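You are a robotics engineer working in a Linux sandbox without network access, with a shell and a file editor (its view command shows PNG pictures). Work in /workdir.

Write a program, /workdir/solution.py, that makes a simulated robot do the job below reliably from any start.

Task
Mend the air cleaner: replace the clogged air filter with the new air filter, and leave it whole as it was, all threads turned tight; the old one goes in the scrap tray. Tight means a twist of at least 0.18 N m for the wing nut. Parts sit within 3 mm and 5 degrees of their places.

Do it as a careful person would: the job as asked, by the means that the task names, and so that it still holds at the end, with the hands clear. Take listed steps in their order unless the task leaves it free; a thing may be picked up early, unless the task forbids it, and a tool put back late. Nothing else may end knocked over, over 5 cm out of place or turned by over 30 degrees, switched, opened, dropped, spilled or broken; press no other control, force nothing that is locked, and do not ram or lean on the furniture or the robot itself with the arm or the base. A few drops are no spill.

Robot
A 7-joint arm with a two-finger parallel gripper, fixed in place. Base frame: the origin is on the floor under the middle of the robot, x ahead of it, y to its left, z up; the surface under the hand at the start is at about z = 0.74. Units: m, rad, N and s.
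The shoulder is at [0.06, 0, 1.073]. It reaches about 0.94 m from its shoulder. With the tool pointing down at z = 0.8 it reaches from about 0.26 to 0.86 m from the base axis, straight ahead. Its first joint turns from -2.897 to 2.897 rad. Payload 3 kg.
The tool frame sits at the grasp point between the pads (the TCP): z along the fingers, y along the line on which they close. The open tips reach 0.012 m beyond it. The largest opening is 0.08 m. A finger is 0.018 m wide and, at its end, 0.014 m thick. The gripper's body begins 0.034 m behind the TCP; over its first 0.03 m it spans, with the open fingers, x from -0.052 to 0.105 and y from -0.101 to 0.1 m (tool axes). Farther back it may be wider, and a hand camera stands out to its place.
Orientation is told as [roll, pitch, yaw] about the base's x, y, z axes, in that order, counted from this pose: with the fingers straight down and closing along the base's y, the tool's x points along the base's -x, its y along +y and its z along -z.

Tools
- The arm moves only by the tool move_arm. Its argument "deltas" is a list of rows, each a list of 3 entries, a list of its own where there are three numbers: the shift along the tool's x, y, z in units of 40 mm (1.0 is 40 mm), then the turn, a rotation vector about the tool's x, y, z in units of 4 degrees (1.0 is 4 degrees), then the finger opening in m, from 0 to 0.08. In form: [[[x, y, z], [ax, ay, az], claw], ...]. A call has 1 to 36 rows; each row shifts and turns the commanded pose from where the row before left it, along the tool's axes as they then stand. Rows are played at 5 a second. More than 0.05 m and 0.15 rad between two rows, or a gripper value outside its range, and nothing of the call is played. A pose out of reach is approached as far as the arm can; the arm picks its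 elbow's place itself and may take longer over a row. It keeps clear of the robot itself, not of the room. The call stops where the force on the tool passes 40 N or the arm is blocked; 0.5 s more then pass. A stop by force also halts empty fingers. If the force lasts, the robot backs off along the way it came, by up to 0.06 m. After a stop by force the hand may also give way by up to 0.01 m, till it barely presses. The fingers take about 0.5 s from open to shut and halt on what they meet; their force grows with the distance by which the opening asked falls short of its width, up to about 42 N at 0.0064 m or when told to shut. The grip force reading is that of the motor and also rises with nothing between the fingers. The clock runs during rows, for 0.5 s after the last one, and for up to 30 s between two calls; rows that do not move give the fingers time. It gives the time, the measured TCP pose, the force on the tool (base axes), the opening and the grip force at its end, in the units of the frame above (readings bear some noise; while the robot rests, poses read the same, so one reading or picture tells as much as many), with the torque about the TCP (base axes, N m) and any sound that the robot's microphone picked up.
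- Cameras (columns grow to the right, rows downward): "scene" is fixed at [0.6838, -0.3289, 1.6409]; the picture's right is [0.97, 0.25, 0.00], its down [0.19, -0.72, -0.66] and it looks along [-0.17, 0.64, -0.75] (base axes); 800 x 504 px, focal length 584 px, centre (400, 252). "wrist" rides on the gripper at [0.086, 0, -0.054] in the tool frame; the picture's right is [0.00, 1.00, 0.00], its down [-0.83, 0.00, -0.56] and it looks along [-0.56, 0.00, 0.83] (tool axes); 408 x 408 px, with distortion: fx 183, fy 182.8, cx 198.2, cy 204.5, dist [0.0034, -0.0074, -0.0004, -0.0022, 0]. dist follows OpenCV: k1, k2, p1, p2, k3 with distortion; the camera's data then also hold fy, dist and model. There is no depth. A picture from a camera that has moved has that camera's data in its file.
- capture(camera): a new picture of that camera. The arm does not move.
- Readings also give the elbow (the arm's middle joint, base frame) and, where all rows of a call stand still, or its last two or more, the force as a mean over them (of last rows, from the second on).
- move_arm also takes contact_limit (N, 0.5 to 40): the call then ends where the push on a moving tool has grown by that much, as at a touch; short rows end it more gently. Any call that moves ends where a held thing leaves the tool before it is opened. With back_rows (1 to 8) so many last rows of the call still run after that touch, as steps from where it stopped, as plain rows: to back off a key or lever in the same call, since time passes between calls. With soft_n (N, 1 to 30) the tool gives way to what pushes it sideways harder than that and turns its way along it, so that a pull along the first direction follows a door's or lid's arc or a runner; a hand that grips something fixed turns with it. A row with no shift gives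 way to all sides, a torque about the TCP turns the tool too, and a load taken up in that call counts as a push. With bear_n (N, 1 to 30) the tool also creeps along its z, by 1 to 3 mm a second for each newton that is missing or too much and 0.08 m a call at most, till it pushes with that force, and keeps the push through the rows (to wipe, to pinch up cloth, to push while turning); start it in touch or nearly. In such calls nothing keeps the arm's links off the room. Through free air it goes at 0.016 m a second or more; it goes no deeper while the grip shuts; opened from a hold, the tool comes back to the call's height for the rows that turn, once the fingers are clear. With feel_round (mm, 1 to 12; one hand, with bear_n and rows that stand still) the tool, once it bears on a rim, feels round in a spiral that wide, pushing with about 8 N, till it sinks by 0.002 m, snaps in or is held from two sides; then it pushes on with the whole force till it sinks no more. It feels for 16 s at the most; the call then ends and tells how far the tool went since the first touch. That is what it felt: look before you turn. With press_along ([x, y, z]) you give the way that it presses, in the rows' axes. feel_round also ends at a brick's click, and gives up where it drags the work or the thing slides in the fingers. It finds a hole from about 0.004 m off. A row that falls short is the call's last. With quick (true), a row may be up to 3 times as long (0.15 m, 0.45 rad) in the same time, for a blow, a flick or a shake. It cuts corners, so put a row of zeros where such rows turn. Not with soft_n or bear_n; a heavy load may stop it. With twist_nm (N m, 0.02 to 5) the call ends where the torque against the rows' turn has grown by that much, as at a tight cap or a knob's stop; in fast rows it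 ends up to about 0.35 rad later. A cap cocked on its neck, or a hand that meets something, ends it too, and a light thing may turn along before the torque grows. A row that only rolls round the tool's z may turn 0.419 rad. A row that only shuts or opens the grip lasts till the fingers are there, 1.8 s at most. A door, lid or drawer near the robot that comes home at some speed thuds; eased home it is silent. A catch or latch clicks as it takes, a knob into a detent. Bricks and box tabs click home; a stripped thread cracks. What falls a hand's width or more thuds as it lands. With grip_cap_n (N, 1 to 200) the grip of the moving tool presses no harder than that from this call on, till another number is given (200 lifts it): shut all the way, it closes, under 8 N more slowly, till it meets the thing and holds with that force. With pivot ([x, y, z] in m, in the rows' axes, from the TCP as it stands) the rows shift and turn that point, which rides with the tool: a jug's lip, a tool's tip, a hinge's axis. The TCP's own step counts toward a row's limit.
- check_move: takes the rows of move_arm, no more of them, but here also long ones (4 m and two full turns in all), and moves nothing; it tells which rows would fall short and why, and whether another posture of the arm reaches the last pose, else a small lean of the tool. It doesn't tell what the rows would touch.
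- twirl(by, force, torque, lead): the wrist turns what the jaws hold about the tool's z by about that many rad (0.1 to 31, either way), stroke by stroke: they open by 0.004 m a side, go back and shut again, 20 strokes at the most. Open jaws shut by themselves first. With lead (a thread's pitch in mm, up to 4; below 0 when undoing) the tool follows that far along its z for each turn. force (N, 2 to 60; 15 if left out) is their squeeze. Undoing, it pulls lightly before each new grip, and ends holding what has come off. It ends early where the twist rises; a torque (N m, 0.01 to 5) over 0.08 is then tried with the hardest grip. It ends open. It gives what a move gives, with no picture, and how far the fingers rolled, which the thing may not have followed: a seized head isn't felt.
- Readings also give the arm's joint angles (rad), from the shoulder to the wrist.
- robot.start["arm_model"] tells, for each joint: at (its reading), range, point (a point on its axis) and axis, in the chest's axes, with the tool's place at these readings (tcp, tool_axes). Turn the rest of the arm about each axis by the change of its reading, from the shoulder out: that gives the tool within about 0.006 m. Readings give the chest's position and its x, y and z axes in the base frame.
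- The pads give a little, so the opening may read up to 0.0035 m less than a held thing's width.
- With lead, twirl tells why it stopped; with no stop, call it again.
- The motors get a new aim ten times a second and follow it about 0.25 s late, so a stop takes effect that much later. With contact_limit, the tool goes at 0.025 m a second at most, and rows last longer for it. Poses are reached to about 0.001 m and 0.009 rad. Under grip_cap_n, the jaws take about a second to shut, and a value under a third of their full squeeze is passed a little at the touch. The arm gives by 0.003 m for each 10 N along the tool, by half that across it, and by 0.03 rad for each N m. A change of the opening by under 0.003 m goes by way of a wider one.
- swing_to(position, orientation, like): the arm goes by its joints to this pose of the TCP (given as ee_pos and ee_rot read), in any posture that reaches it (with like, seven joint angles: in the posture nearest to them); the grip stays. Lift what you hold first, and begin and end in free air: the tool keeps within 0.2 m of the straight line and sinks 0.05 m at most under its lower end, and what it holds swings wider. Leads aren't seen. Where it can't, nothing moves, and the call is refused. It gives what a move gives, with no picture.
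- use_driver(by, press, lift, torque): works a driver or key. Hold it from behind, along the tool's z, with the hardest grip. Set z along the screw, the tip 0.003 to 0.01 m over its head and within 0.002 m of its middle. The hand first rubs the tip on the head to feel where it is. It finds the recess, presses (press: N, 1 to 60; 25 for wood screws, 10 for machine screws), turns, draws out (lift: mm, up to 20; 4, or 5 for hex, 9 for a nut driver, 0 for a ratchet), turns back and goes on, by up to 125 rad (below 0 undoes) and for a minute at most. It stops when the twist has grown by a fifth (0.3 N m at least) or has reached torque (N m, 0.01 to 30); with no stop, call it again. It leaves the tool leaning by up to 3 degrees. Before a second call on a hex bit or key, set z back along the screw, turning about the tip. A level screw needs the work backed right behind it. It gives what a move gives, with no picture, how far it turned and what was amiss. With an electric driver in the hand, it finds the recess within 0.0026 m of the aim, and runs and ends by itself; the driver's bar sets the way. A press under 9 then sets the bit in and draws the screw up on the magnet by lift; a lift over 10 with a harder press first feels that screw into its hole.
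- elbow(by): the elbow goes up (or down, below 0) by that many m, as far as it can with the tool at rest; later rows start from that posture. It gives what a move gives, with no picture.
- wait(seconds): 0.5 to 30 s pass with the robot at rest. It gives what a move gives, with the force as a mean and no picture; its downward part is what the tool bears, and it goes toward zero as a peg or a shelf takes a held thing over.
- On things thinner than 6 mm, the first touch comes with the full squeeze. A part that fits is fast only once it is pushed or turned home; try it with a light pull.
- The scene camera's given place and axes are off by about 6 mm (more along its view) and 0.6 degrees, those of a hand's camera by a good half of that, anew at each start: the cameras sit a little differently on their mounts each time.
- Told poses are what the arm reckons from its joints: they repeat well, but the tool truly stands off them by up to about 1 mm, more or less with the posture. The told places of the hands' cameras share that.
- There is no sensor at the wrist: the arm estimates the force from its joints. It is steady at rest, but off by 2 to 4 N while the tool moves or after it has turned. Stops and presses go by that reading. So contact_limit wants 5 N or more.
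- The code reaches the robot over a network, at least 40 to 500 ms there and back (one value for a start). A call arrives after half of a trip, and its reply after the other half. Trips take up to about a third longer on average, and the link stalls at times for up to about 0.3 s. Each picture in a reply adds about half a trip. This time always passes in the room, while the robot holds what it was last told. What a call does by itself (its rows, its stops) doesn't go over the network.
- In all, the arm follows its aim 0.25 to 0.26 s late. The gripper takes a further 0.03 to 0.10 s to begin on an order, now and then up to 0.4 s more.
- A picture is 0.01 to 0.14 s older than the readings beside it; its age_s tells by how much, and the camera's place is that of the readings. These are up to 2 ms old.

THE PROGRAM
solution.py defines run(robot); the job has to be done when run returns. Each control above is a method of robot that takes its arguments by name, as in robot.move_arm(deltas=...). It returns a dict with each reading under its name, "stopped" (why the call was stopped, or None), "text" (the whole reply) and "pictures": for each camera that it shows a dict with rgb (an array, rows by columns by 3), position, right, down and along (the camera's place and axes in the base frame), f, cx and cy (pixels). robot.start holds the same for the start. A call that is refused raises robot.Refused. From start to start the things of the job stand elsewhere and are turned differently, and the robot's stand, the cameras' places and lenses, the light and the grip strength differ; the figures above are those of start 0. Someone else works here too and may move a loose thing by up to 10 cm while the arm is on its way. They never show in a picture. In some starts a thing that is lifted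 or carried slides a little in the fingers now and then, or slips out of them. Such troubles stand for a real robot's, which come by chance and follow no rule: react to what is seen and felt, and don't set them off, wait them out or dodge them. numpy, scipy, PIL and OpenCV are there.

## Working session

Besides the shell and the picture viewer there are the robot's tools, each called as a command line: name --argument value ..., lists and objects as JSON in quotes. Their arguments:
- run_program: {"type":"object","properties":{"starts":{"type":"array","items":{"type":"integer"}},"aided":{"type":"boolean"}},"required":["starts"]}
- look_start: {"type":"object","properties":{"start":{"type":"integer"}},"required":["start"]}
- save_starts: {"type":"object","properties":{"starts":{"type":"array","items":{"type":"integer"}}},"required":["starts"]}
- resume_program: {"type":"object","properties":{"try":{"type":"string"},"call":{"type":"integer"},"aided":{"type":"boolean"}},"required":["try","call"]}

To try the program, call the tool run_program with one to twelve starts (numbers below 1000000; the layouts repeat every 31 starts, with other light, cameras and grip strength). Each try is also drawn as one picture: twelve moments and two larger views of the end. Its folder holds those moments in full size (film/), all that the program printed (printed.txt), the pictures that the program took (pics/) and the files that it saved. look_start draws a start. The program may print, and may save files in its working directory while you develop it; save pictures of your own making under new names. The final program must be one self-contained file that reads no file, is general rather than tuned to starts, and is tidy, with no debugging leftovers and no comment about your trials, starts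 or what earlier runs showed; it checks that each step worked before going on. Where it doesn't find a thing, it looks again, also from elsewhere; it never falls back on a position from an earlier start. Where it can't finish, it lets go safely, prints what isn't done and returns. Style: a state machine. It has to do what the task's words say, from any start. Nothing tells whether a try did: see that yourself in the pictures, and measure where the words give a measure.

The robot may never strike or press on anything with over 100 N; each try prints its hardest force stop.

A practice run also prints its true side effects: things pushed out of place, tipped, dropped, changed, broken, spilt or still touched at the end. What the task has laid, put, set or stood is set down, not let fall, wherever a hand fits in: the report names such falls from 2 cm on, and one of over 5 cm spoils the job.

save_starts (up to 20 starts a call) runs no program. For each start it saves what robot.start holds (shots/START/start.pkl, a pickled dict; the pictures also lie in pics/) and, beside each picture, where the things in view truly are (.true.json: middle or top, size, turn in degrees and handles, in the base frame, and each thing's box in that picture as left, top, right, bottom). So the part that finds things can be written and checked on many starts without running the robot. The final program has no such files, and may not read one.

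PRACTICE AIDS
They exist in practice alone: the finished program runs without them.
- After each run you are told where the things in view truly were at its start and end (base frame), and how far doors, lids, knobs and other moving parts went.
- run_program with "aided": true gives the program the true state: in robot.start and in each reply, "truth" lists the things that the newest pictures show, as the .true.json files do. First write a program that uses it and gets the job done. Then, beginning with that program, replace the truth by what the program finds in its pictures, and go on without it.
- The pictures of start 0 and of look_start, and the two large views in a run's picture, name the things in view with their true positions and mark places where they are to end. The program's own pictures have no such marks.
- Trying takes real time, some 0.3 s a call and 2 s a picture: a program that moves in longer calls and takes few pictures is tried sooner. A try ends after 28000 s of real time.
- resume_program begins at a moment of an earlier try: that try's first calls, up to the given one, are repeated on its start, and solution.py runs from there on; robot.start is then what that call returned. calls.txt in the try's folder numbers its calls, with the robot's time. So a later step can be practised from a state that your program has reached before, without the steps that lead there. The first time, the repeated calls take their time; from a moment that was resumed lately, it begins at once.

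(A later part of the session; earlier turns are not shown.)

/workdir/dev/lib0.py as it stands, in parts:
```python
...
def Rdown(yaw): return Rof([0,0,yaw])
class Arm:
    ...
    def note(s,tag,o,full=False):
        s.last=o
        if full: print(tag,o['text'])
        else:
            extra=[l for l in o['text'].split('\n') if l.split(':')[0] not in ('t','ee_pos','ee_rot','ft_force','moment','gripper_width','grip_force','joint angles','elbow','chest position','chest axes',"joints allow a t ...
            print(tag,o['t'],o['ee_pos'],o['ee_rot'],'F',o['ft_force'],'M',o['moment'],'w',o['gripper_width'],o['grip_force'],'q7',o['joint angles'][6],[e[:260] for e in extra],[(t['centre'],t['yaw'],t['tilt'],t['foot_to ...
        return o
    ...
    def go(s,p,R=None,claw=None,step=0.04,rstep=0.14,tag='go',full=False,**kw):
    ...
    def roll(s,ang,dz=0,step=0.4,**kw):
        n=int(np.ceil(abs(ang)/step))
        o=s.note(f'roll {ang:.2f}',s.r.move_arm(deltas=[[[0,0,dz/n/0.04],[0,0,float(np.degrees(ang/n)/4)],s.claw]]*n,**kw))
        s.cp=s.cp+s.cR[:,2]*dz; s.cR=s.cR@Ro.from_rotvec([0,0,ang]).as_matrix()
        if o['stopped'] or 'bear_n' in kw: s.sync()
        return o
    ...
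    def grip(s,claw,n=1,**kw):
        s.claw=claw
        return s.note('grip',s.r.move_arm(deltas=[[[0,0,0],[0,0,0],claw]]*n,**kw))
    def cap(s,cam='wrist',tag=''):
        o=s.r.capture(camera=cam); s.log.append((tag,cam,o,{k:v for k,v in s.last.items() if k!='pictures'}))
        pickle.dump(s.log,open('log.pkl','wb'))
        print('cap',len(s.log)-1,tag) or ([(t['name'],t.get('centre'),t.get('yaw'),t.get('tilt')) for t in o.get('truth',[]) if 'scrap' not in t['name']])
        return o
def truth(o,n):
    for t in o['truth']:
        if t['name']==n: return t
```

```bash
cd /workdir; cut -c1-230 runs/007_start0/printed.txt
```

```text
cap 0 
[-0.09 -0.08  0.    0.06 -0.02  0.    0.04  0.07  0.    0.05  0.06  0.03  0.08  0.01  0.06  0.    0.11  0.09  0.12  0.05  0.1   0.09  0.14  0.1   0.14  0.2   0.13  0.07  0.17  0.15]
0 0 126.7 0.07 [ 0.05  0.06 -0.05  0.01] 0.02 0.0123 [([0.541, 0.276, 0.903], -53.0)] None []
0 1 117.8 -0.03 [-0.03 -0.02 -0.02  0.01] -0.02 0.0123 [([0.541, 0.276, 0.903], -62.0)] None []
0 2 109.4 0.0 [ 0.03 -0.04  0.09  0.03] 0.03 0.0123 [([0.541, 0.276, 0.903], -70.0)] None []
0 3 100.9 -0.06 [-0.08 -0.12 -0.09 -0.11] -0.1 0.0123 [([0.541, 0.276, 0.903], -79.0)] None []
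0 4 92.5 0.14 [0.1  0.14 0.11 0.09] 0.11 0.0123 [([0.541, 0.276, 0.903], -87.0)] None []
0 5 83.6 0.05 [0.07 0.18 0.06 0.09] 0.1 0.0123 [([0.541, 0.276, 0.903], -96.0)] None []
0 6 75.1 0.13 [0.1  0.21 0.13 0.11] 0.14 0.0123 [([0.541, 0.276, 0.903], -104.0)] None []
0 7 66.7 -0.02 [-0.04  0.06  0.1   0.09] 0.05 0.0123 [([0.541, 0.276, 0.903], -113.0)] None []
0 8 57.8 0.01 [ 0.   -0.08  0.01  0.04] -0.01 0.0123 [([0.541, 0.276, 0.903], -122.0)] None []
0 9 49.2 -0.02 [-0.02 -0.12 -0.08 -0.08] -0.08 0.0123 [([0.541, 0.276, 0.903], -130.0)] None []
0 10 40.9 -0.01 [-0.05 -0.02 -0.02  0.  ] -0.02 0.0123 [([0.541, 0.276, 0.903], -139.0)] None []
0 11 32.3 0.0 [-0.04 -0.08 -0.05  0.  ] -0.04 0.0123 [([0.541, 0.276, 0.903], -147.0)] None []
0 12 23.9 0.05 [ 0.04 -0.01  0.1   0.18] 0.08 0.0123 [([0.541, 0.276, 0.903], -156.0)] None []
0 13 15.0 -0.14 [-0.13 -0.06 -0.07 -0.07] -0.08 0.0123 [([0.541, 0.276, 0.903], -165.0)] None []
0 14 6.5 0.11 [ 0.08  0.02 -0.02 -0.14] -0.02 0.0123 [([0.541, 0.276, 0.903], -173.0)] None []
0 15 -2.0 -0.23 [-0.19 -0.11 -0.13 -0.15] -0.14 0.0123 [([0.541, 0.276, 0.903], 178.0)] None []
0 16 -10.6 -0.06 [-0.04 -0.13 -0.12 -0.15] -0.11 0.0123 [([0.541, 0.276, 0.903], 170.0)] None []
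0 17 -19.0 0.0 [ 0.03 -0.04 -0.07 -0.07] -0.04 0.0123 [([0.541, 0.276, 0.903], 161.0)] None []
0 18 -28.0 -0.07 [-0.02 -0.01 -0.03 -0.07] -0.03 0.0123 [([0.541, 0.276, 0.903], 152.0)] None []
0 19 -36.4 0.0 [ 0.    0.01 -0.1  -0.14] -0.06 0.0123 [([0.541, 0.276, 0.903], 144.0)] None []
0 20 -44.7 0.06 [-0.01  0.    0.03 -0.03] -0.0 0.0123 [([0.541, 0.276, 0.902], 136.0)] None []
grip 519.9 [0.5416, 0.2762, 0.9063] [-0.003, 0.002, -0.782] F [-3.7, -3.6, 2.1] M [1.65, -0.21, -0.11] w 0.0503 0.1 q7 1.306 ['mean force: [-2.72, -2.57, 3.02]'] [([0.541, 0.276, 0.902], 136.0, 0, [0.892, 0.913])]
[-0.14 -0.12 -0.14 -0.16 -0.16 -0.19]
roll -3.14 528.9 [0.5412, 0.276, 0.9079] [0.002, 0.0, 2.365] F [-1.4, -0.9, -0.8] M [0.21, -0.07, 0.03] w 0.0503 0.0 q7 -1.721 [] [([0.541, 0.276, 0.902], 136.0, 0, [0.892, 0.913])]
[0.04 0.05 0.03 0.04 0.03 0.01]
grip 536.9 [0.5414, 0.276, 0.9081] [0.002, 0.0, 2.356] F [-1.2, 0.1, -2.4] M [0.09, -0.08, 0.0] w 0.0123 42.4 q7 -1.714 ['mean force: [-1.4, 1.11, -1.6]'] [([0.541, 0.276, 0.902], 136.0, 0, [0.892, 0.913])]
[0.02 0.01 0.09 0.11 0.12 0.  ]
1 0 126.8 0.13 [0.14 0.11 0.11 0.04] 0.1 0.0123 [([0.541, 0.276, 0.902], 127.0)] None []
1 1 118.1 0.15 [0.16 0.05 0.09 0.1 ] 0.1 0.0123 [([0.541, 0.276, 0.902], 119.0)] None []
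1 2 109.8 0.21 [0.11 0.15 0.21 0.2 ] 0.17 0.0123 [([0.541, 0.276, 0.902], 111.0)] None []
1 3 101.1 0.2 [0.12 0.09 0.33 0.32] 0.22 0.0125 [([0.541, 0.276, 0.902], 104.0)] None []
1 4 93.1 0.43 [0.28 0.14 0.21 0.22] 0.21 0.0125 [([0.541, 0.276, 0.902], 97.0)] None []
1 5 84.4 0.34 [0.24 0.08 0.18 0.19] 0.17 0.0132 [([0.541, 0.276, 0.902], 96.0)] None []
1 6 75.3 0.2 [0.23 0.17 0.07 0.26] 0.18 0.0138 [([0.541, 0.276, 0.902], 95.0)] None []
1 7 67.1 0.15 [-0.07  0.05  0.16  0.06] 0.05 0.014 [([0.541, 0.276, 0.902], 95.0)] None []
1 8 58.7 0.44 [0.27 0.42 0.37 0.12] 0.3 0.014 [([0.541, 0.276, 0.902], 89.0)] None []
1 9 50.4 0.63 [0.65 0.44 0.26 0.39] 0.44 0.0143 [([0.541, 0.276, 0.902], 81.0)] None []
1 10 42.1 0.69 [0.6  0.44 0.28 0.29] 0.4 0.0143 [([0.541, 0.276, 0.902], 74.0)] None []
1 11 33.8 0.67 [0.52 0.46 0.56 0.45] 0.5 0.0145 [([0.541, 0.276, 0.902], 65.0)] None []
1 12 25.7 0.79 [0.74 0.66 0.61 0.65] 0.66 0.0145 [([0.541, 0.276, 0.902], 58.0)] None []
1 13 17.2 1.02 [0.93 0.91 0.59 0.67] 0.78 0.0145 [([0.541, 0.276, 0.902], 50.0)] None []
1 14 9.0 1.19 [1.04 0.82 0.89 0.76] 0.88 0.0147 [([0.541, 0.276, 0.902], 42.0)] None []
1 15 0.4 1.26 [1.03 1.06 1.03 0.81] 0.98 0.0147 [([0.541, 0.276, 0.902], 34.0)] None []
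1 16 -7.7 1.51 [1.23 0.92 0.99 1.03] 1.04 0.015 [([0.541, 0.276, 0.902], 26.0)] None []
1 17 -16.2 1.4 [1.2  0.99 0.97 0.98] 1.04 0.0168 [([0.541, 0.276, 0.902], 21.0)] None []
1 18 -24.8 1.7 [1.39 1.14 1.14 1.14] 1.2 0.0177 [([0.541, 0.276, 0.902], 14.0)] None []
1 19 -33.0 1.86 [1.38 1.27 1.15 1.18] 1.24 0.0187 [([0.541, 0.276, 0.902], 8.0)] None []
1 20 -41.3 1.88 [1.41 1.32 1.17 1.19] 1.27 0.0195 [([0.541, 0.276, 0.902], 1.0)] None []
grip 656.4 [0.5416, 0.2763, 0.908] [-0.004, 0.0, -0.786] F [-4.2, -3.0, 1.7] M [1.48, -0.41, -0.06] w 0.0503 0.0 q7 1.314 ['mean force: [-2.65, -3.09, 1.85]'] [([0.541, 0.276, 0.902], -1.0, 0, [0.892, 0.913])]
[-0.12 -0.09 -0.05 -0.06 -0.04 -0.02]
roll -3.14 665.4 [0.5416, 0.2757, 0.9082] [0.005, 0.0, 2.365] F [0.6, 0.8, -0.1] M [-0.02, 0.21, 0.13] w 0.0503 0.1 q7 -1.717 [] [([0.541, 0.276, 0.902], -1.0, 0, [0.892, 0.913])]
[0.18 0.17 0.11 0.05 0.08 0.08]
grip 673.6 [0.5416, 0.2761, 0.9084] [0.004, 0.0, 2.391] F [0.7, 0.1, -1.0] M [0.03, -0.24, 1.31] w 0.0195 42.2 q7 -1.744 ['mean force: [-0.19, -0.47, 0.07]'] [([0.541, 0.276, 0.902], -1.0, 0, [0.892, 0.913])]
[1.39 1.28 1.23 1.26 1.4  1.27]
```

```bash
cd /workdir; cat > dev/blue.py <<'E'
import pickle,numpy as np,cv2
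def blue(rgb):
    f=cv2.GaussianBlur(rgb.astype(np.float32),(0,0),0.8)+8
    return np.log(f[...,2]/f[...,0])
def show(b): return cv2.applyColorMap(np.clip((b+0.2)/0.8*255,0,255).astype(np.uint8),cv2.COLORMAP_TURBO)
ims=[]
for s in (0,4,5,7,8,10,11,21):
    r=pickle.load(open(f'shots/{s}/start.pkl','rb'))['pictures']['wrist']['rgb'];b=blue(r);ims.append(show(b-np.median(b[400:])))
L=pickle.load(open('runs/005_start0/log.pkl','rb'))
for k in (6,7,8,18):
    b=blue(L[k][2]['pictures']['wrist']['rgb']);ims.append(show(b-np.median(b[400:])))
for s in (2,4,19,22):
    r=pickle.load(open(f'shots/{s}/start.pkl','rb'))['pictures']['scene']['rgb'];b=blue(r)
    ims.append(show(b-np.percentile(b,25))[96:,200:608])
cv2.imwrite('dev/a.png',np.vstack([np.hstack(ims[i:i+4]) for i in range(0,16,4)]))
E
python3 dev/blue.py
```

```text
(no output)
```

View /workdir/dev/a.png

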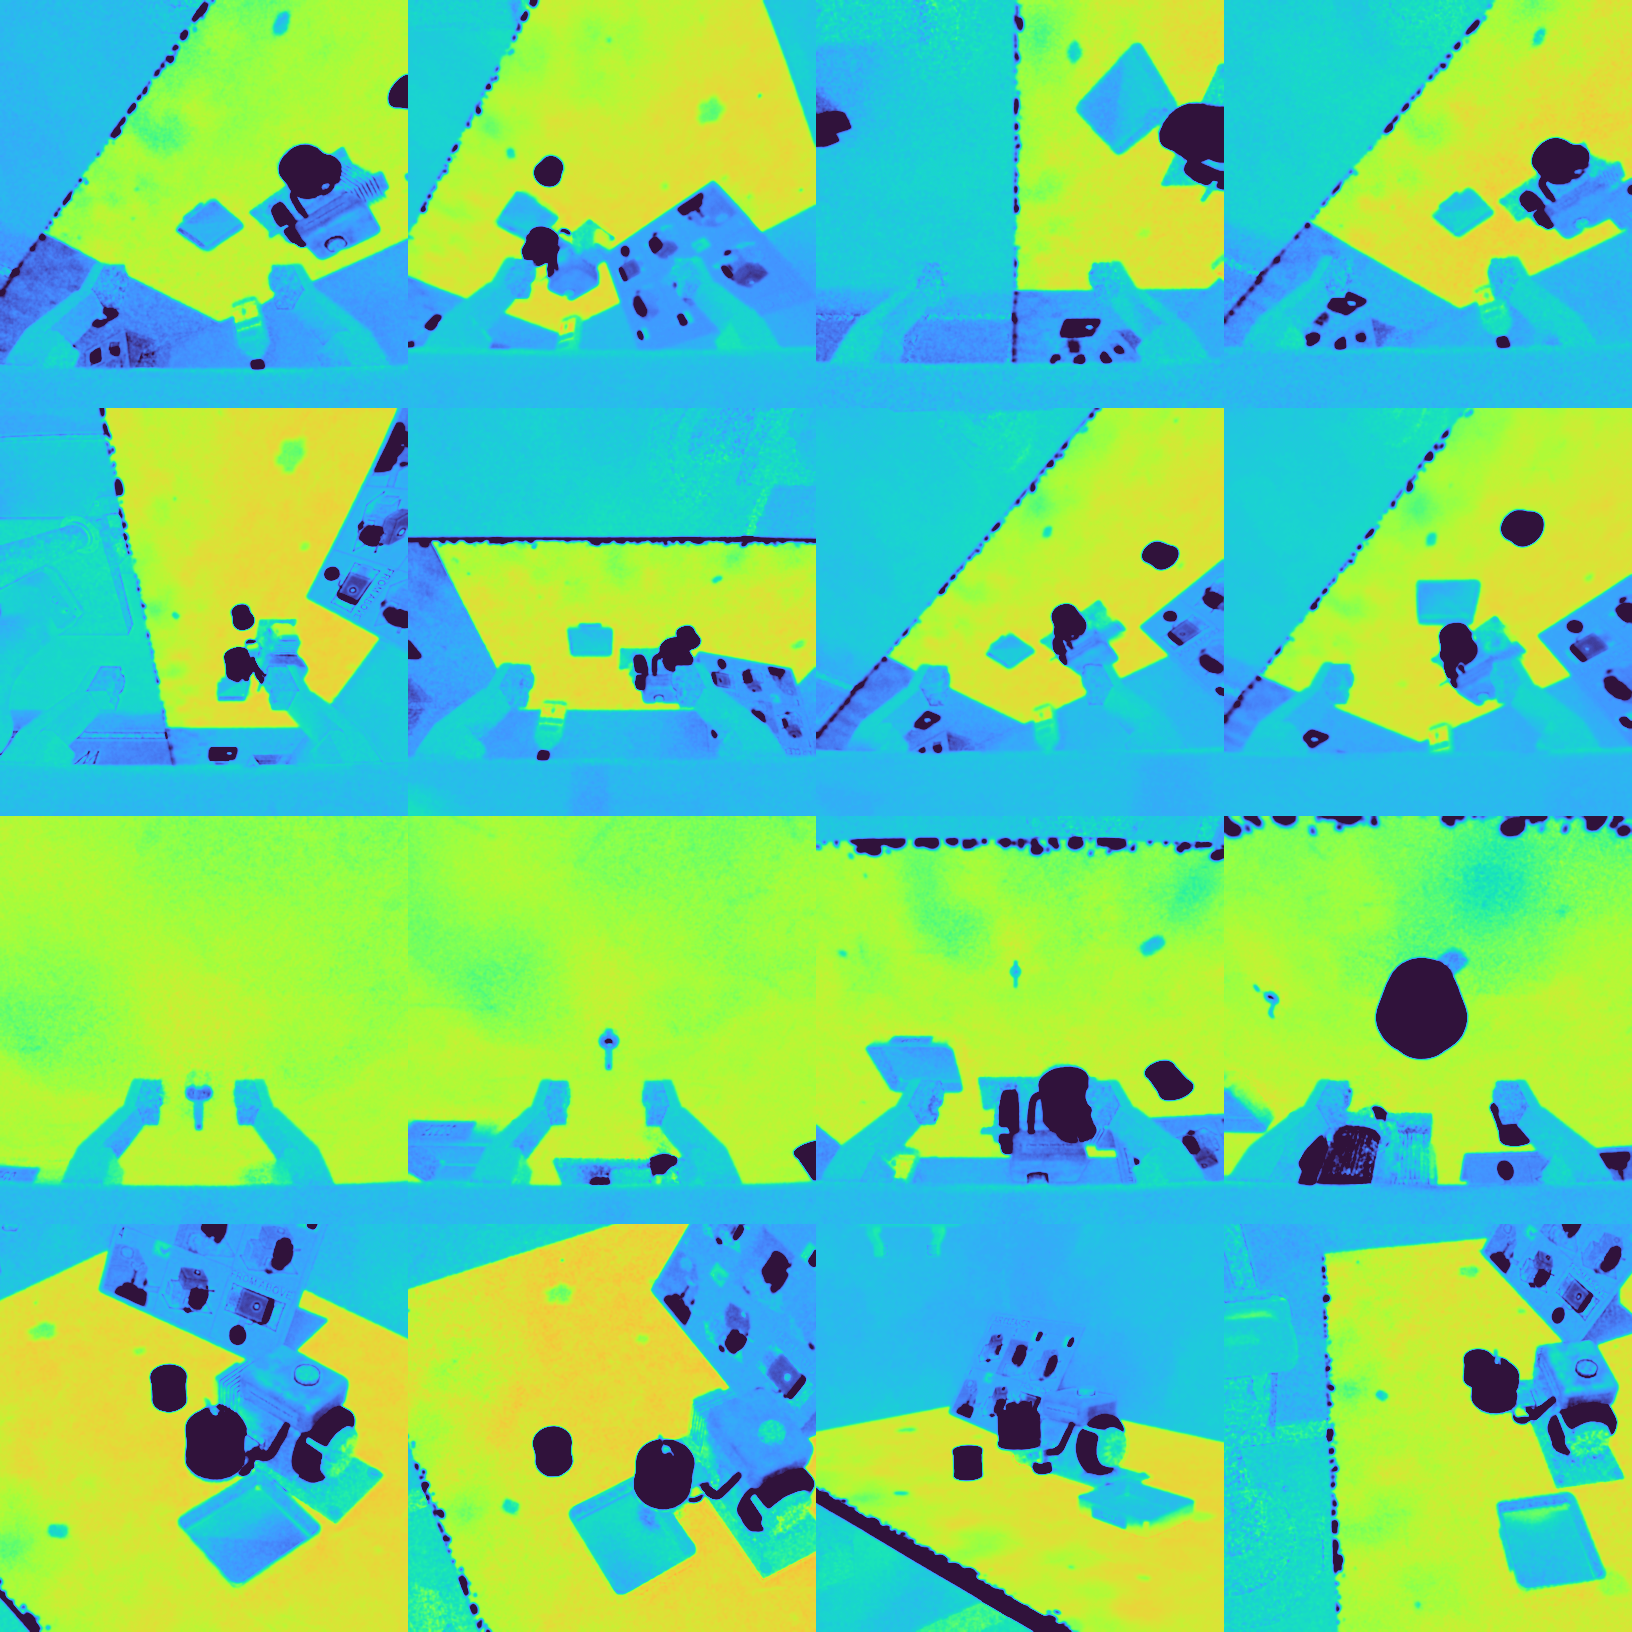

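```bash
cd /workdir; cat dev/lib0.py > solution.py; cat >> solution.py <<'E'
def run(robot):
    a=Arm(robot); a.note=lambda t,o,f=False: (setattr(a,'last',o),o)[1]
    t=truth(robot.start,'wing nut'); c=np.array(t['centre'])[:2]; yaw=np.radians(t['yaw'])
    E=Ro.from_euler('z',yaw).as_matrix()[:2,:2]
    F=yaw+np.pi/2
    for dx,dy,z,dyaw in [(0,0,1.12,0),(0,0,1.02,0),(0,0.07,0.95,0),(0,0,0.94,-1.4),(0.06,0,0.95,-1.4),(0,0,0.94,1.4),(-0.06,0,0.95,1.4),(0,0,0.935,0)]:
        a.go([*(c+E@[dx,dy]),z],Rdown(F+dyaw)); a.last=robot.wait(seconds=0.5); a.cap()
        if z>1.1: a.cap('scene')
    a.go([*c,0.94],Rdown(F-np.pi/2),claw=0.04); a.go([*c,0.907],Rdown(F-np.pi/2),step=0.01); a.cap(); a.grip(0); p0=a.p; a.cap(); q0=a.last['joint angles']
    a.roll(-np.pi,-0.0005); a.cap()
    print('AX',c,p0,a.p,(p0+a.p)/2,a.last['gripper_width'],a.last['grip_force'],q0,a.last['joint angles'])
E
sed -i "s/print('cap',len(s.log)-1,tag) or (/(/" solution.py
```

```text
(no output)
```

run_program --starts '[3,5,7,9,10,23]' --aided true

```text
start 3: the program ran to its end; ended at 41 s after 32 calls; force stops 0; side effects: af nut is still touched; picture: runs/008_start3/film.png
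truly, at the start (base frame, m): new air filter middle [0.249, 0.578, 0.766], turned -164.0 degrees; air cleaner cover middle [0.137, 0.578, 0.853], turned 0.0 degrees; wing nut middle [0.137, 0.578, 0.902], turned 0.0 degrees; scrap top [0.397, 0.603, 0.744], turned 0.0 degrees
truly, at the end (base frame, m): new air filter middle [0.249, 0.578, 0.766], turned -164.0 degrees; air cleaner cover middle [0.137, 0.578, 0.854], turned 0.0 degrees; wing nut middle [0.137, 0.578, 0.903], turned -180.0 degrees; scrap top [0.397, 0.603, 0.744], turned 0.0 degrees; scrap tray middle [0.397, 0.603, 0.756], turned 0.0 degrees; air cleaner leaflet middle [-0.111, 0.925, 0.873], turned 11.0 degrees
AX [0.137 0.578] [0.1371 0.5778 0.9074] [0.1365 0.5778 0.9079] [0.1368 0.5778 0.9077] 0.0123 36.1 [1.477, 0.323, -0.04, 2.091, 0.016, 0.73, 1.421] [1.054, 0.347, 0.393, 2.091, -0.197, 0.737, -1.58]

start 5: the program ran to its end; ended at 46 s after 32 calls; force stops 0; side effects: af nut is still touched; picture: runs/008_start5/film.png
truly, at the start (base frame, m): new air filter middle [0.07, 0.77, 0.766], turned -99.0 degrees; air cleaner cover middle [0.287, 0.678, 0.853], turned 0.0 degrees; wing nut middle [0.287, 0.678, 0.902], turned 0.0 degrees; scrap top [0.261, 0.59, 0.744], turned -130.0 degrees; scrap tray middle [0.261, 0.59, 0.756], turned -130.0 degrees
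truly, at the end (base frame, m): new air filter middle [0.07, 0.77, 0.766], turned -99.0 degrees; air cleaner cover middle [0.287, 0.678, 0.854], turned 0.0 degrees; wing nut middle [0.287, 0.678, 0.903], turned -180.0 degrees; scrap top [0.261, 0.59, 0.744], turned -130.0 degrees; scrap tray middle [0.261, 0.59, 0.756], turned -130.0 degrees
AX [0.287 0.678] [0.2875 0.6788 0.9074] [0.2855 0.6785 0.908 ] [0.2865 0.6786 0.9077] 0.0123 37.0 [1.527, 0.726, -0.36, 1.473, 0.279, 0.997, 1.1] [1.107, 0.698, 0.183, 1.482, -0.147, 0.981, -1.819]

start 7: the program ran to its end; ended at 39 s after 32 calls; force stops 0; side effects: af nut is still touched; picture: runs/008_start7/film.png
truly, at the start (base frame, m): new air filter middle [0.289, 0.531, 0.766], turned 15.0 degrees; air cleaner cover middle [0.506, 0.312, 0.853], turned -45.0 degrees; wing nut middle [0.506, 0.312, 0.902], turned -45.0 degrees; scrap top [0.707, 0.146, 0.744], turned -45.0 degrees
truly, at the end (base frame, m): new air filter middle [0.289, 0.531, 0.766], turned 15.0 degrees; air cleaner cover middle [0.506, 0.312, 0.854], turned -45.0 degrees; wing nut middle [0.506, 0.312, 0.903], turned 135.0 degrees; scrap top [0.707, 0.146, 0.744], turned -45.0 degrees; scrap tray middle [0.707, 0.146, 0.756], turned -45.0 degrees
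AX [0.506 0.312] [0.5056 0.3122 0.9072] [0.5061 0.3114 0.9077] [0.5059 0.3118 0.9074] 0.0122 30.6 [0.478, 0.23, 0.133, 2.236, -0.049, 0.682, 1.428] [0.087, 0.262, 0.522, 2.232, -0.204, 0.693, -1.609]

start 9: the program ran to its end; ended at 36 s after 32 calls; force stops 0; side effects: af nut is still touched; picture: runs/008_start9/film.png
truly, at the start (base frame, m): new air filter middle [0.07, 0.519, 0.766], turned 88.0 degrees; air cleaner cover middle [0.187, 0.528, 0.853], turned 0.0 degrees; wing nut middle [0.187, 0.528, 0.902], turned 0.0 degrees; scrap top [0.447, 0.553, 0.744], turned 0.0 degrees
truly, at the end (base frame, m): new air filter middle [0.07, 0.519, 0.766], turned 88.0 degrees; air cleaner cover middle [0.187, 0.528, 0.854], turned 0.0 degrees; wing nut middle [0.187, 0.528, 0.903], turned 180.0 degrees; scrap top [0.447, 0.553, 0.744], turned 0.0 degrees; scrap tray middle [0.447, 0.553, 0.756], turned 0.0 degrees
AX [0.187 0.528] [0.1877 0.5284 0.9071] [0.1853 0.5284 0.9072] [0.1865 0.5284 0.9072] 0.0124 27.5 [1.607, 0.234, -0.274, 2.243, 0.101, 0.674, 1.26] [1.213, 0.227, 0.124, 2.241, -0.045, 0.679, -1.78]

start 10: the program ran to its end; ended at 39 s after 32 calls; force stops 0; side effects: af nut is still touched; picture: runs/008_start10/film.png
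truly, at the start (base frame, m): new air filter middle [0.581, -0.171, 0.766], turned 140.0 degrees; air cleaner cover middle [0.578, -0.237, 0.853], turned -90.0 degrees; wing nut middle [0.578, -0.237, 0.902], turned -90.0 degrees; scrap top [0.603, -0.497, 0.744], turned -90.0 degrees
truly, at the end (base frame, m): new air filter middle [0.581, -0.171, 0.766], turned 140.0 degrees; air cleaner cover middle [0.578, -0.237, 0.853], turned -90.0 degrees; wing nut middle [0.578, -0.237, 0.903], turned 90.0 degrees; scrap top [0.603, -0.497, 0.744], turned -90.0 degrees; scrap tray middle [0.603, -0.497, 0.756], turned -90.0 degrees; air cleaner leaflet middle [0.816, 0.084, 0.873], turned -104.0 degrees
AX [ 0.578 -0.237] [ 0.578  -0.2373  0.907 ] [ 0.5782 -0.236   0.9076] [ 0.5781 -0.2366  0.9073] 0.0123 31.2 [-0.595, 0.293, 0.168, 2.143, -0.073, 0.709, 1.192] [-1.08, 0.367, 0.665, 2.133, -0.335, 0.749, -1.778]

start 23: the program ran to its end; ended at 46 s after 32 calls; force stops 0; side effects: af nut is still touched; picture: runs/008_start23/film.png
truly, at the start (base frame, m): new air filter middle [0.354, -0.455, 0.766], turned 141.0 degrees; air cleaner cover middle [0.312, -0.506, 0.853], turned -135.0 degrees; wing nut middle [0.312, -0.506, 0.902], turned -135.0 degrees; scrap top [0.235, -0.567, 0.744], turned 61.0 degrees
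truly, at the end (base frame, m): new air filter middle [0.354, -0.455, 0.766], turned 141.0 degrees; air cleaner cover middle [0.312, -0.506, 0.853], turned -135.0 degrees; wing nut middle [0.312, -0.506, 0.903], turned 45.0 degrees; scrap top [0.235, -0.567, 0.744], turned 61.0 degrees; scrap tray middle [0.235, -0.567, 0.756], turned 61.0 degrees; air cleaner leaflet middle [0.721, -0.466, 0.873], turned -153.0 degrees
AX [ 0.312 -0.506] [ 0.3115 -0.5059  0.9073] [ 0.3122 -0.5053  0.9078] [ 0.3118 -0.5056  0.9076] 0.0124 45.0 [-0.616, 0.316, -0.497, 2.157, 0.225, 0.719, 1.086] [-1.025, 0.278, -0.084, 2.162, 0.035, 0.705, -1.92]
```

```bash
ls /workdir/runs
```

```text
003_start0
004_start0
005_start0
006_start0
007_start0
008_start10
008_start23
008_start3
008_start5
008_start7
008_start9
```

```bash
cd /workdir; cat > dev/core.py <<'E'
import cv2
import numpy as np
from scipy.optimize import least_squares
from scipy.spatial.transform import Rotation

DOWN = np.diag([-1.0, 1.0, -1.0])
def pose(position=(0, 0, 0), rotation=None):
    T = np.eye(4)
    T[:3, 3] = position
    if rotation is not None:
        T[:3, :3] = rotation
    return T
def turn(x=0.0, y=0.0, z=0.0):
    return cv2.Rodrigues(np.array([x, y, z], float))[0]
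def nudge(v):
    return pose(v[:3], turn(*v[3:6]))
def apply(T, points):
    return np.asarray(points) @ T[:3, :3].T + T[:3, 3]
def tool_pose(reply):
    return pose(reply["ee_pos"], Rotation.from_euler("xyz", reply["ee_rot"]).as_matrix() @ DOWN)
def lathe(*rings, sides=48):
    a = np.linspace(0, 2 * np.pi, sides, endpoint=False)
    return np.vstack([np.c_[r * np.cos(a), r * np.sin(a), np.full(sides, h)] for r, h in rings])
def box(x,y,z):
    return np.array([[a,b,c] for a in x for b in y for c in z],float)
def sample(image, px):
    px = np.asarray(px, np.float32)
    flat = px.reshape(-1, px.shape[-2], 2)
    out = cv2.remap(image, flat, None, cv2.INTER_LINEAR, borderMode=cv2.BORDER_CONSTANT)
    return out.reshape(px.shape[:-1] + image.shape[2:])
class View:
    def __init__(self, picture):
        f, cx, cy = picture["f"], picture["cx"], picture["cy"]
        rgb = picture["rgb"].astype(np.float32)
        if "dist" in picture:
            K = np.array([[f, 0, cx], [0, picture["fy"], cy], [0, 0, 1]])
            ideal = np.array([[f, 0, cx], [0, f, cy], [0, 0, 1]])
            grid = cv2.initUndistortRectifyMap(K, np.asarray(picture["dist"]), None, ideal, rgb.shape[1::-1], cv2.CV_32FC1)
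            rgb = cv2.remap(rgb, *grid, cv2.INTER_LINEAR, borderMode=cv2.BORDER_REPLICATE)
        self.rgb = rgb
        self.f, self.centre = f, np.array([cx, cy])-0.5
        axes = Rotation.from_matrix(np.c_[picture["right"], picture["down"], picture["along"]]).as_matrix()
        self.told = self.pose = pose(picture["position"], axes)
    def project(self, points):
        q = (np.asarray(points) - self.pose[:3, 3]) @ self.pose[:3, :3]
        return self.f * q[..., :2] / np.maximum(q[..., 2:], 0.01) + self.centre
    def ray(self,px):
        px=np.asarray(px,float)
        return np.concatenate([(px-self.centre)/self.f,np.ones(px.shape[:-1]+(1,))],-1)@self.pose[:3,:3].T
    def on_plane(self,px,z):
        d=self.ray(px); o=self.pose[:3,3]
        return o+d*(z-o[2])/d[...,2:]
    def outline(self, pieces, T, spacing=2.0):
        hulls = []
        for piece in pieces:
            px = self.project(apply(T, piece))
            order = cv2.convexHull(px.astype(np.float32), returnPoints=False)[:, 0]
            side = np.roll(px[order], -1, 0) - px[order]
            length = np.linalg.norm(side, axis=1) + 1e-9
            hulls.append((piece[order], px[order], np.c_[side[:, 1], -side[:, 0]] / length[:, None], length))
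        points, normals = [], []
        for k, (corners, _, outward, length) in enumerate(hulls):
            ends = np.cumsum(length)
            along = np.arange(0, ends[-1], max(spacing, ends[-1] / 300))
            i = np.searchsorted(ends, along, side="right")
            share = (1 - (ends[i] - along) / length[i])[:, None]
            here = corners[i] * (1 - share) + np.roll(corners, -1, 0)[i] * share
            px = self.project(apply(T, here))
            keep = np.ones(len(px), bool)
            for j, (_, other, other_outward, _) in enumerate(hulls):
                if j != k:
                    keep &= (px @ other_outward.T - (other * other_outward).sum(1)).max(1) > 0.5
            points.append(here[keep])
            normals.append(outward[i][keep])
        return np.vstack(points), np.vstack(normals)
    def edges(self, channel, px, normals, reach):
        steps = np.arange(-reach - 1, reach + 1.01, 0.25)
        line = sample(channel, px[:, None] + steps[:, None] * normals[:, None])
        fall = line[:, :-8] - line[:, 8:]
        best = fall.argmax(1)
        strength = fall.max(1) * ((best > 0) & (best < fall.shape[1] - 1))
        return px + steps[4:-4][best][:, None] * normals, strength
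E
cat > dev/geo.py <<'E'
import sys; sys.path.insert(0,'dev')
from core import *
import pickle
np.set_printoptions(precision=2,suppress=True,linewidth=200)
AX={3:(.1368,.5778),5:(.2865,.6786),7:(.5059,.3118),9:(.1865,.5284),10:(.5781,-.2366),23:(.3118,-.5056)}
def cover(g): return [lathe((g[0],g[6]),(g[0],g[1]),(g[0]-g[2],g[1]+g[2])),lathe((g[3],g[1]),(g[3],g[4]-g[5]),(g[3]-g[5],g[4]))]
g0=[0.0375,0.055,0.004,0.023,0.077,0.003,0.011]
def calib(s,g,idx=None,extra=False,show=False,cen=None):
    L=pickle.load(open(f'runs/008_start{s}/log.pkl','rb'))
    V=[View(o['pictures']['wrist']) for t,c,o,r in L if c=='wrist'][:8]
    if idx: V=[V[i] for i in idx]
    P=cover(g); x=np.zeros(11)
    c0=V[0].centre.copy()+(cen if cen is not None else 0)
    for v in V: v.red=cv2.GaussianBlur(v.rgb[...,0]-1.5*v.rgb[...,1],(0,0),0.6)
    def setx(x):
        for v in V: v.pose=v.told@nudge(x[:6]); v.f=183*(1+x[8]); v.centre=c0+x[9:11]*100
        return pose([AX[s][0]+x[6],AX[s][1]+x[7],0.815])
    for reach in (10,5,2.5,2):
        T=setx(x); obs=[]
        for v in V:
            X,n=v.outline(P,T); k=X[:,2]>g[6]+0.002; X,n=X[k],n[k]
            e,st=v.edges(v.red,v.project(apply(T,X)),n,reach); k=st>12; obs.append((X[k],n[k],e[k]))
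        def res(x):
            T=setx(x)
            return np.concatenate([((v.project(apply(T,X))-e)*n).sum(1) for v,(X,n,e) in zip(V,obs)]+[x[:3]/0.003*2,x[3:6]/0.006*2,x[8:]*(1 if extra else 1e5)])
        r=least_squares(res,x,loss='soft_l1',f_scale=0.5); x=r.x
    T=setx(x)
    if show:
        ims=[]
        for v,(X,n,e) in zip(V,obs):
            c=v.project(T[:3,3]+[0,0,.05]).astype(int); c=np.clip(c,70,338)
            im=cv2.resize(v.rgb[c[1]-70:c[1]+70,c[0]-70:c[0]+70,::-1].astype(np.uint8),None,fx=3.5,fy=3.5,interpolation=cv2.INTER_CUBIC)
            for p in v.project(apply(T,np.vstack(P))): cv2.circle(im,tuple(((p-c+70.5)*3.5).astype(int)),1,(0,255,0),-1)
            ims.append(im)
        cv2.imwrite('dev/a.png',np.vstack([np.hstack(ims[:4]),np.hstack(ims[4:])]))
    return x,np.mean(np.minimum(abs(r.fun),1.5)),V
if __name__=='__main__':
    for s in AX:
        for ex in (0,1):
            x,c,_=calib(s,g0,extra=ex,show=s==10 and not ex); print(s,x*1000,round(c,3))
E
time python3 dev/geo.py
```

```text
3 [ 0.35  0.94 -0.6  -2.68  1.4   0.6   0.58 -0.68  0.   -0.    0.  ] 0.437
3 [  0.37   1.39  -3.88 -14.75  -1.61   0.5    0.6   -0.67  20.32  -5.59  28.88] 0.438
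5 [ -3.27  -4.24   2.04 -13.02   5.95   0.58   0.47   0.47  -0.    -0.     0.  ] 0.451
5 [ -3.25  -3.88  -0.65 -28.45   2.11   0.92   0.51   0.49  13.7   -6.69  34.66] 0.446
7 [ 0.27 -1.57 -3.24  2.8   4.89  0.42 -0.32 -0.88  0.   -0.    0.  ] 0.456
7 [ 0.29 -0.9  -6.42 -6.61  1.53  0.37 -0.31 -0.89 20.29 -6.05 25.9 ] 0.447
9 [ -3.01  -3.49  11.39 -11.5   -0.56   1.97  -0.35   0.13   0.    -0.     0.  ] 0.372
9 [ -3.01  -3.15   7.32 -29.1   -1.08   1.94  -0.34   0.12  27.4   -0.91  39.22] 0.372
10 [ 1.5  -0.81 -0.38 -9.03  2.7  -3.72 -0.47 -0.39 -0.   -0.    0.  ] 0.471
10 [  1.48  -0.71  -0.68 -15.32   0.12  -3.83  -0.45  -0.43  -1.63  -5.38  13.14] 0.465
23 [-2.09 -5.68  2.61  0.36  2.82  6.43 -0.57 -0.09 -0.   -0.    0.  ] 0.455
23 [ -2.04  -5.15   0.38 -12.84   0.72   6.67  -0.56  -0.12  11.15  -2.93  32.22] 0.45
real	0m2.654s
user	0m4.493s
sys	0m0.181s
```

View /workdir/dev/a.png

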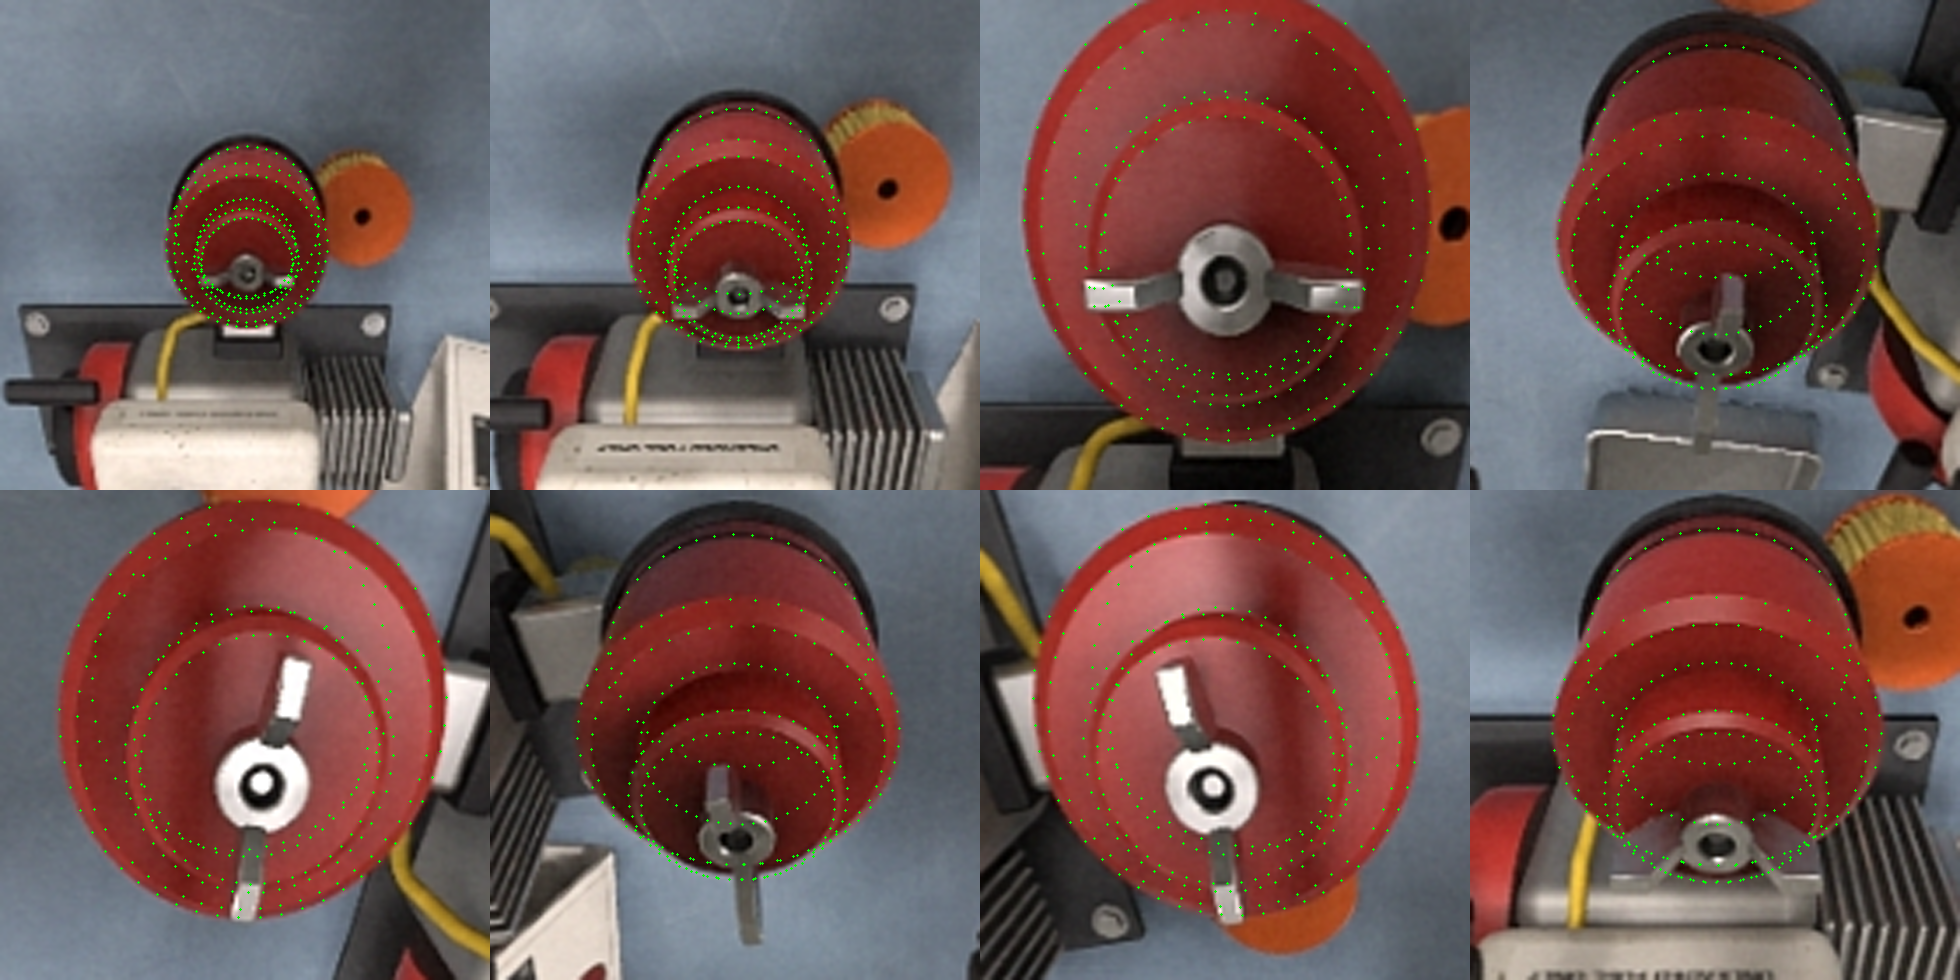

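```bash
cd /workdir; export OMP_NUM_THREADS=1; cat > dev/geo2.py <<'E'
from geo import *
from scipy.optimize import minimize
def cost(z):
    g=np.array(g0)+z[:7]*0.001
    return np.mean([calib(s,g)[1] for s in (3,5,7,23)])
z=np.array([-.3,-0.5,0,0,0,-1,0.]);best=cost(z)
for st in (0.6,0.3,0.15):
  for it in range(2):
    for i in (0,1,2,3,5,6):
        for d in (st,-st):
            while True:
                y=z.copy();y[i]+=d;c=cost(y)
                if c<best: best,z=c,y
                else: break
  print(best,np.array(g0)*1000+z,flush=True)
g=np.array(g0)+z*.001
for s in AX:
    for ex,idx in ((0,None),(1,None),(0,[0,2,3,5]),(0,[0,3,4,5,6])):
        x,c,_=calib(s,g,idx,extra=ex); print(s,x*1000,round(c,3))
E
time python3 dev/geo2.py
```

```text
0.3853766413593164 [38.4 55.7  4.  23.  77.   2.  11. ]
0.36786928634298693 [38.1 56.   4.  22.7 77.   2.  11. ]
0.36786928634298693 [38.1 56.   4.  22.7 77.   2.  11. ]
3 [ 0.31  2.24 -2.93 -1.47  1.54  1.01  0.56 -0.64  0.   -0.   -0.  ] 0.308
3 [ 0.33  2.27 -3.13 -1.46 -1.09  0.91  0.58 -0.63  1.77 -4.85  0.27] 0.308
3 [ 0.33  1.81 -3.11 -3.77  0.99 -0.27  0.72 -0.61 -0.   -0.   -0.  ] 0.254
3 [ 0.41  2.15 -2.78 -2.12  0.87  0.86  0.55 -0.74 -0.   -0.    0.  ] 0.283
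5 [ -3.28  -2.83  -0.22 -10.67   5.86   0.37   0.46   0.52  -0.    -0.     0.  ] 0.368
5 [ -3.21  -2.79   0.06 -13.35   4.35   0.2    0.46   0.53  -4.32  -2.21   5.97] 0.368
5 [ -3.52  -3.24  -0.29 -13.55   6.4   -1.35   0.63   0.57  -0.    -0.     0.  ] 0.295
5 [-2.86 -2.63 -0.25 -9.73  2.51  3.03  0.54  0.49 -0.   -0.    0.  ] 0.372
7 [ 0.25 -0.13 -5.54  5.12  4.98  0.54 -0.29 -0.83  0.   -0.   -0.  ] 0.393
7 [ 0.26  0.   -6.8   1.54  1.41  0.45 -0.28 -0.84  8.22 -6.8   8.25] 0.4
7 [ 0.1  -0.95 -5.82  1.14  4.79 -3.39 -0.14 -1.11  0.   -0.    0.  ] 0.309
7 [ 0.73 -0.24 -5.43  4.    1.48  2.55 -0.31 -0.96 -0.   -0.    0.  ] 0.377
9 [-2.98 -2.1   9.19 -9.33 -0.59  0.88 -0.37  0.17  0.   -0.   -0.  ] 0.284
9 [-3.01 -2.18  9.82 -6.8  -0.91  0.91 -0.37  0.18 -4.21 -1.15 -5.89] 0.283
9 [-2.89 -1.86  9.23 -7.88 -0.61  4.19 -0.63  0.18  0.    0.   -0.  ] 0.279
9 [-3.07 -2.12  9.23 -9.3   0.35 -0.2  -0.39  0.18  0.   -0.    0.  ] 0.259
10 [ 1.54  0.31 -2.62 -8.41  2.54 -4.26 -0.43 -0.39 -0.   -0.    0.  ] 0.334
10 [  1.44   0.    -0.    -1.75   1.33  -4.01  -0.43  -0.39 -18.38  -3.71 -16.03] 0.329
10 [ 1.76  0.26 -2.77 -8.53  1.88 -4.89 -0.47 -0.39 -0.   -0.    0.  ] 0.261
10 [ 1.52  0.48 -2.52 -7.64  3.33 -6.52 -0.51 -0.38 -0.   -0.    0.  ] 0.296
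23 [-2.19 -4.36  0.42  2.66  3.48  6.58 -0.5  -0.07 -0.    0.    0.  ] 0.402
23 [ -2.08  -4.38   1.5    1.02   4.4    6.03  -0.49  -0.07 -10.58   3.02   3.69] 0.39
23 [-2.18 -4.71  0.33  0.46  2.43  2.55 -0.7  -0.19 -0.   -0.    0.  ] 0.342
23 [-1.88 -4.48  0.39  1.65  0.79  9.07 -0.54 -0.09 -0.   -0.    0.  ] 0.369
real	0m48.762s
user	0m48.662s
sys	0m5.208s
```

```bash
cd /workdir; export OMP_NUM_THREADS=1; cat > dev/geo3.py <<'E'
from geo import *
g=[0.038,0.056,0.004,0.023,0.077,0.002,0.011]
ENG={'plate':((-.092,.152),(.055,.165),(0,.006)),
'block':((-.037,.067),(.067,.153),(0,.105)),
'tank':((-.035,.077),(.068,.152),(.105,.155)),
'cap':((.02,.052),(.094,.126),(.155,.167)),
'fins':((-.095,-.037),(.076,.144),(.03,.10)),
'fan':((.067,.10),(.06,.16),(.008,.108)),
'recoil':((.10,.12),(.073,.147),(.02,.095)),
'handle':((.085,.135),(.064,.076),(.088,.10)),
'carb':((-.02,.02),(.03,.067),(.01,.075)),
}
def draw(v,T,sc,crop):
    l,t,r,b=crop
    im=cv2.resize(v.rgb[t:b,l:r,::-1].astype(np.uint8),None,fx=sc,fy=sc,interpolation=cv2.INTER_CUBIC)
    cols=[(0,255,0),(255,255,0),(255,0,255),(0,255,255),(0,128,255),(255,128,0),(0,255,0),(255,255,255),(0,0,255)]
    for (n,bx),col in zip(ENG.items(),cols):
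        p=((v.project(apply(T,box(*bx)))-[l,t]+.5)*sc).astype(int)
        for i in range(8):
            for m in (1,2,4):
                if not i&m: cv2.line(im,tuple(p[i]),tuple(p[i|m]),col,1)
    for p in v.project(apply(T,lathe((.0425,.081),(.0425,.071),(.016,.045)))): cv2.circle(im,tuple(((p-[l,t]+.5)*sc).astype(int)),1,(0,255,0),-1)
    return im
x,c,V=calib(9,g);T=pose([AX[9][0]+x[6],AX[9][1]+x[7],0.74])
ims=[draw(V[1],T,3.2,(90,100,290,300)),draw(V[3],T,2,(88,40,408,360)),draw(V[5],T,2,(0,0,320,320))]
import json
for s in (19,10,26):
    v=View(pickle.load(open(f'shots/{s}/start.pkl','rb'))['pictures']['scene'])
    t=[t for t in json.load(open(f'shots/{s}/pics/000_scene.true.json'))['things'] if 'cover' in t['name']][0]
    T=pose([*t['centre'][:2],.74],turn(z=np.radians(t['yaw'])))
    red=v.rgb[...,0]-1.5*v.rgb[...,1]
    b=t['box']; v.centre=v.centre+np.array([b[0]+b[2],b[1]+b[3]])/2-v.project(t['centre'])
    for reach in (4,2):
        Tc=T@pose([0,0,.075]);X,n=v.outline(cover(g),Tc);p=v.project(apply(Tc,X));e,st=v.edges(red,p,n,reach);k=st>12
        v.centre=v.centre+np.linalg.lstsq(n[k],((e-p)*n).sum(1)[k])[0]
    c=v.project(apply(T,[0.03,.08,.07])).astype(int)
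    ims.append(draw(v,T,3.2,(c[0]-100,c[1]-100,c[0]+100,c[1]+100)))
cv2.imwrite('dev/a.png',np.vstack([np.hstack(ims[:3]),np.hstack(ims[3:])]))
E
python3 dev/geo3.py
```

```text
(no output)
```

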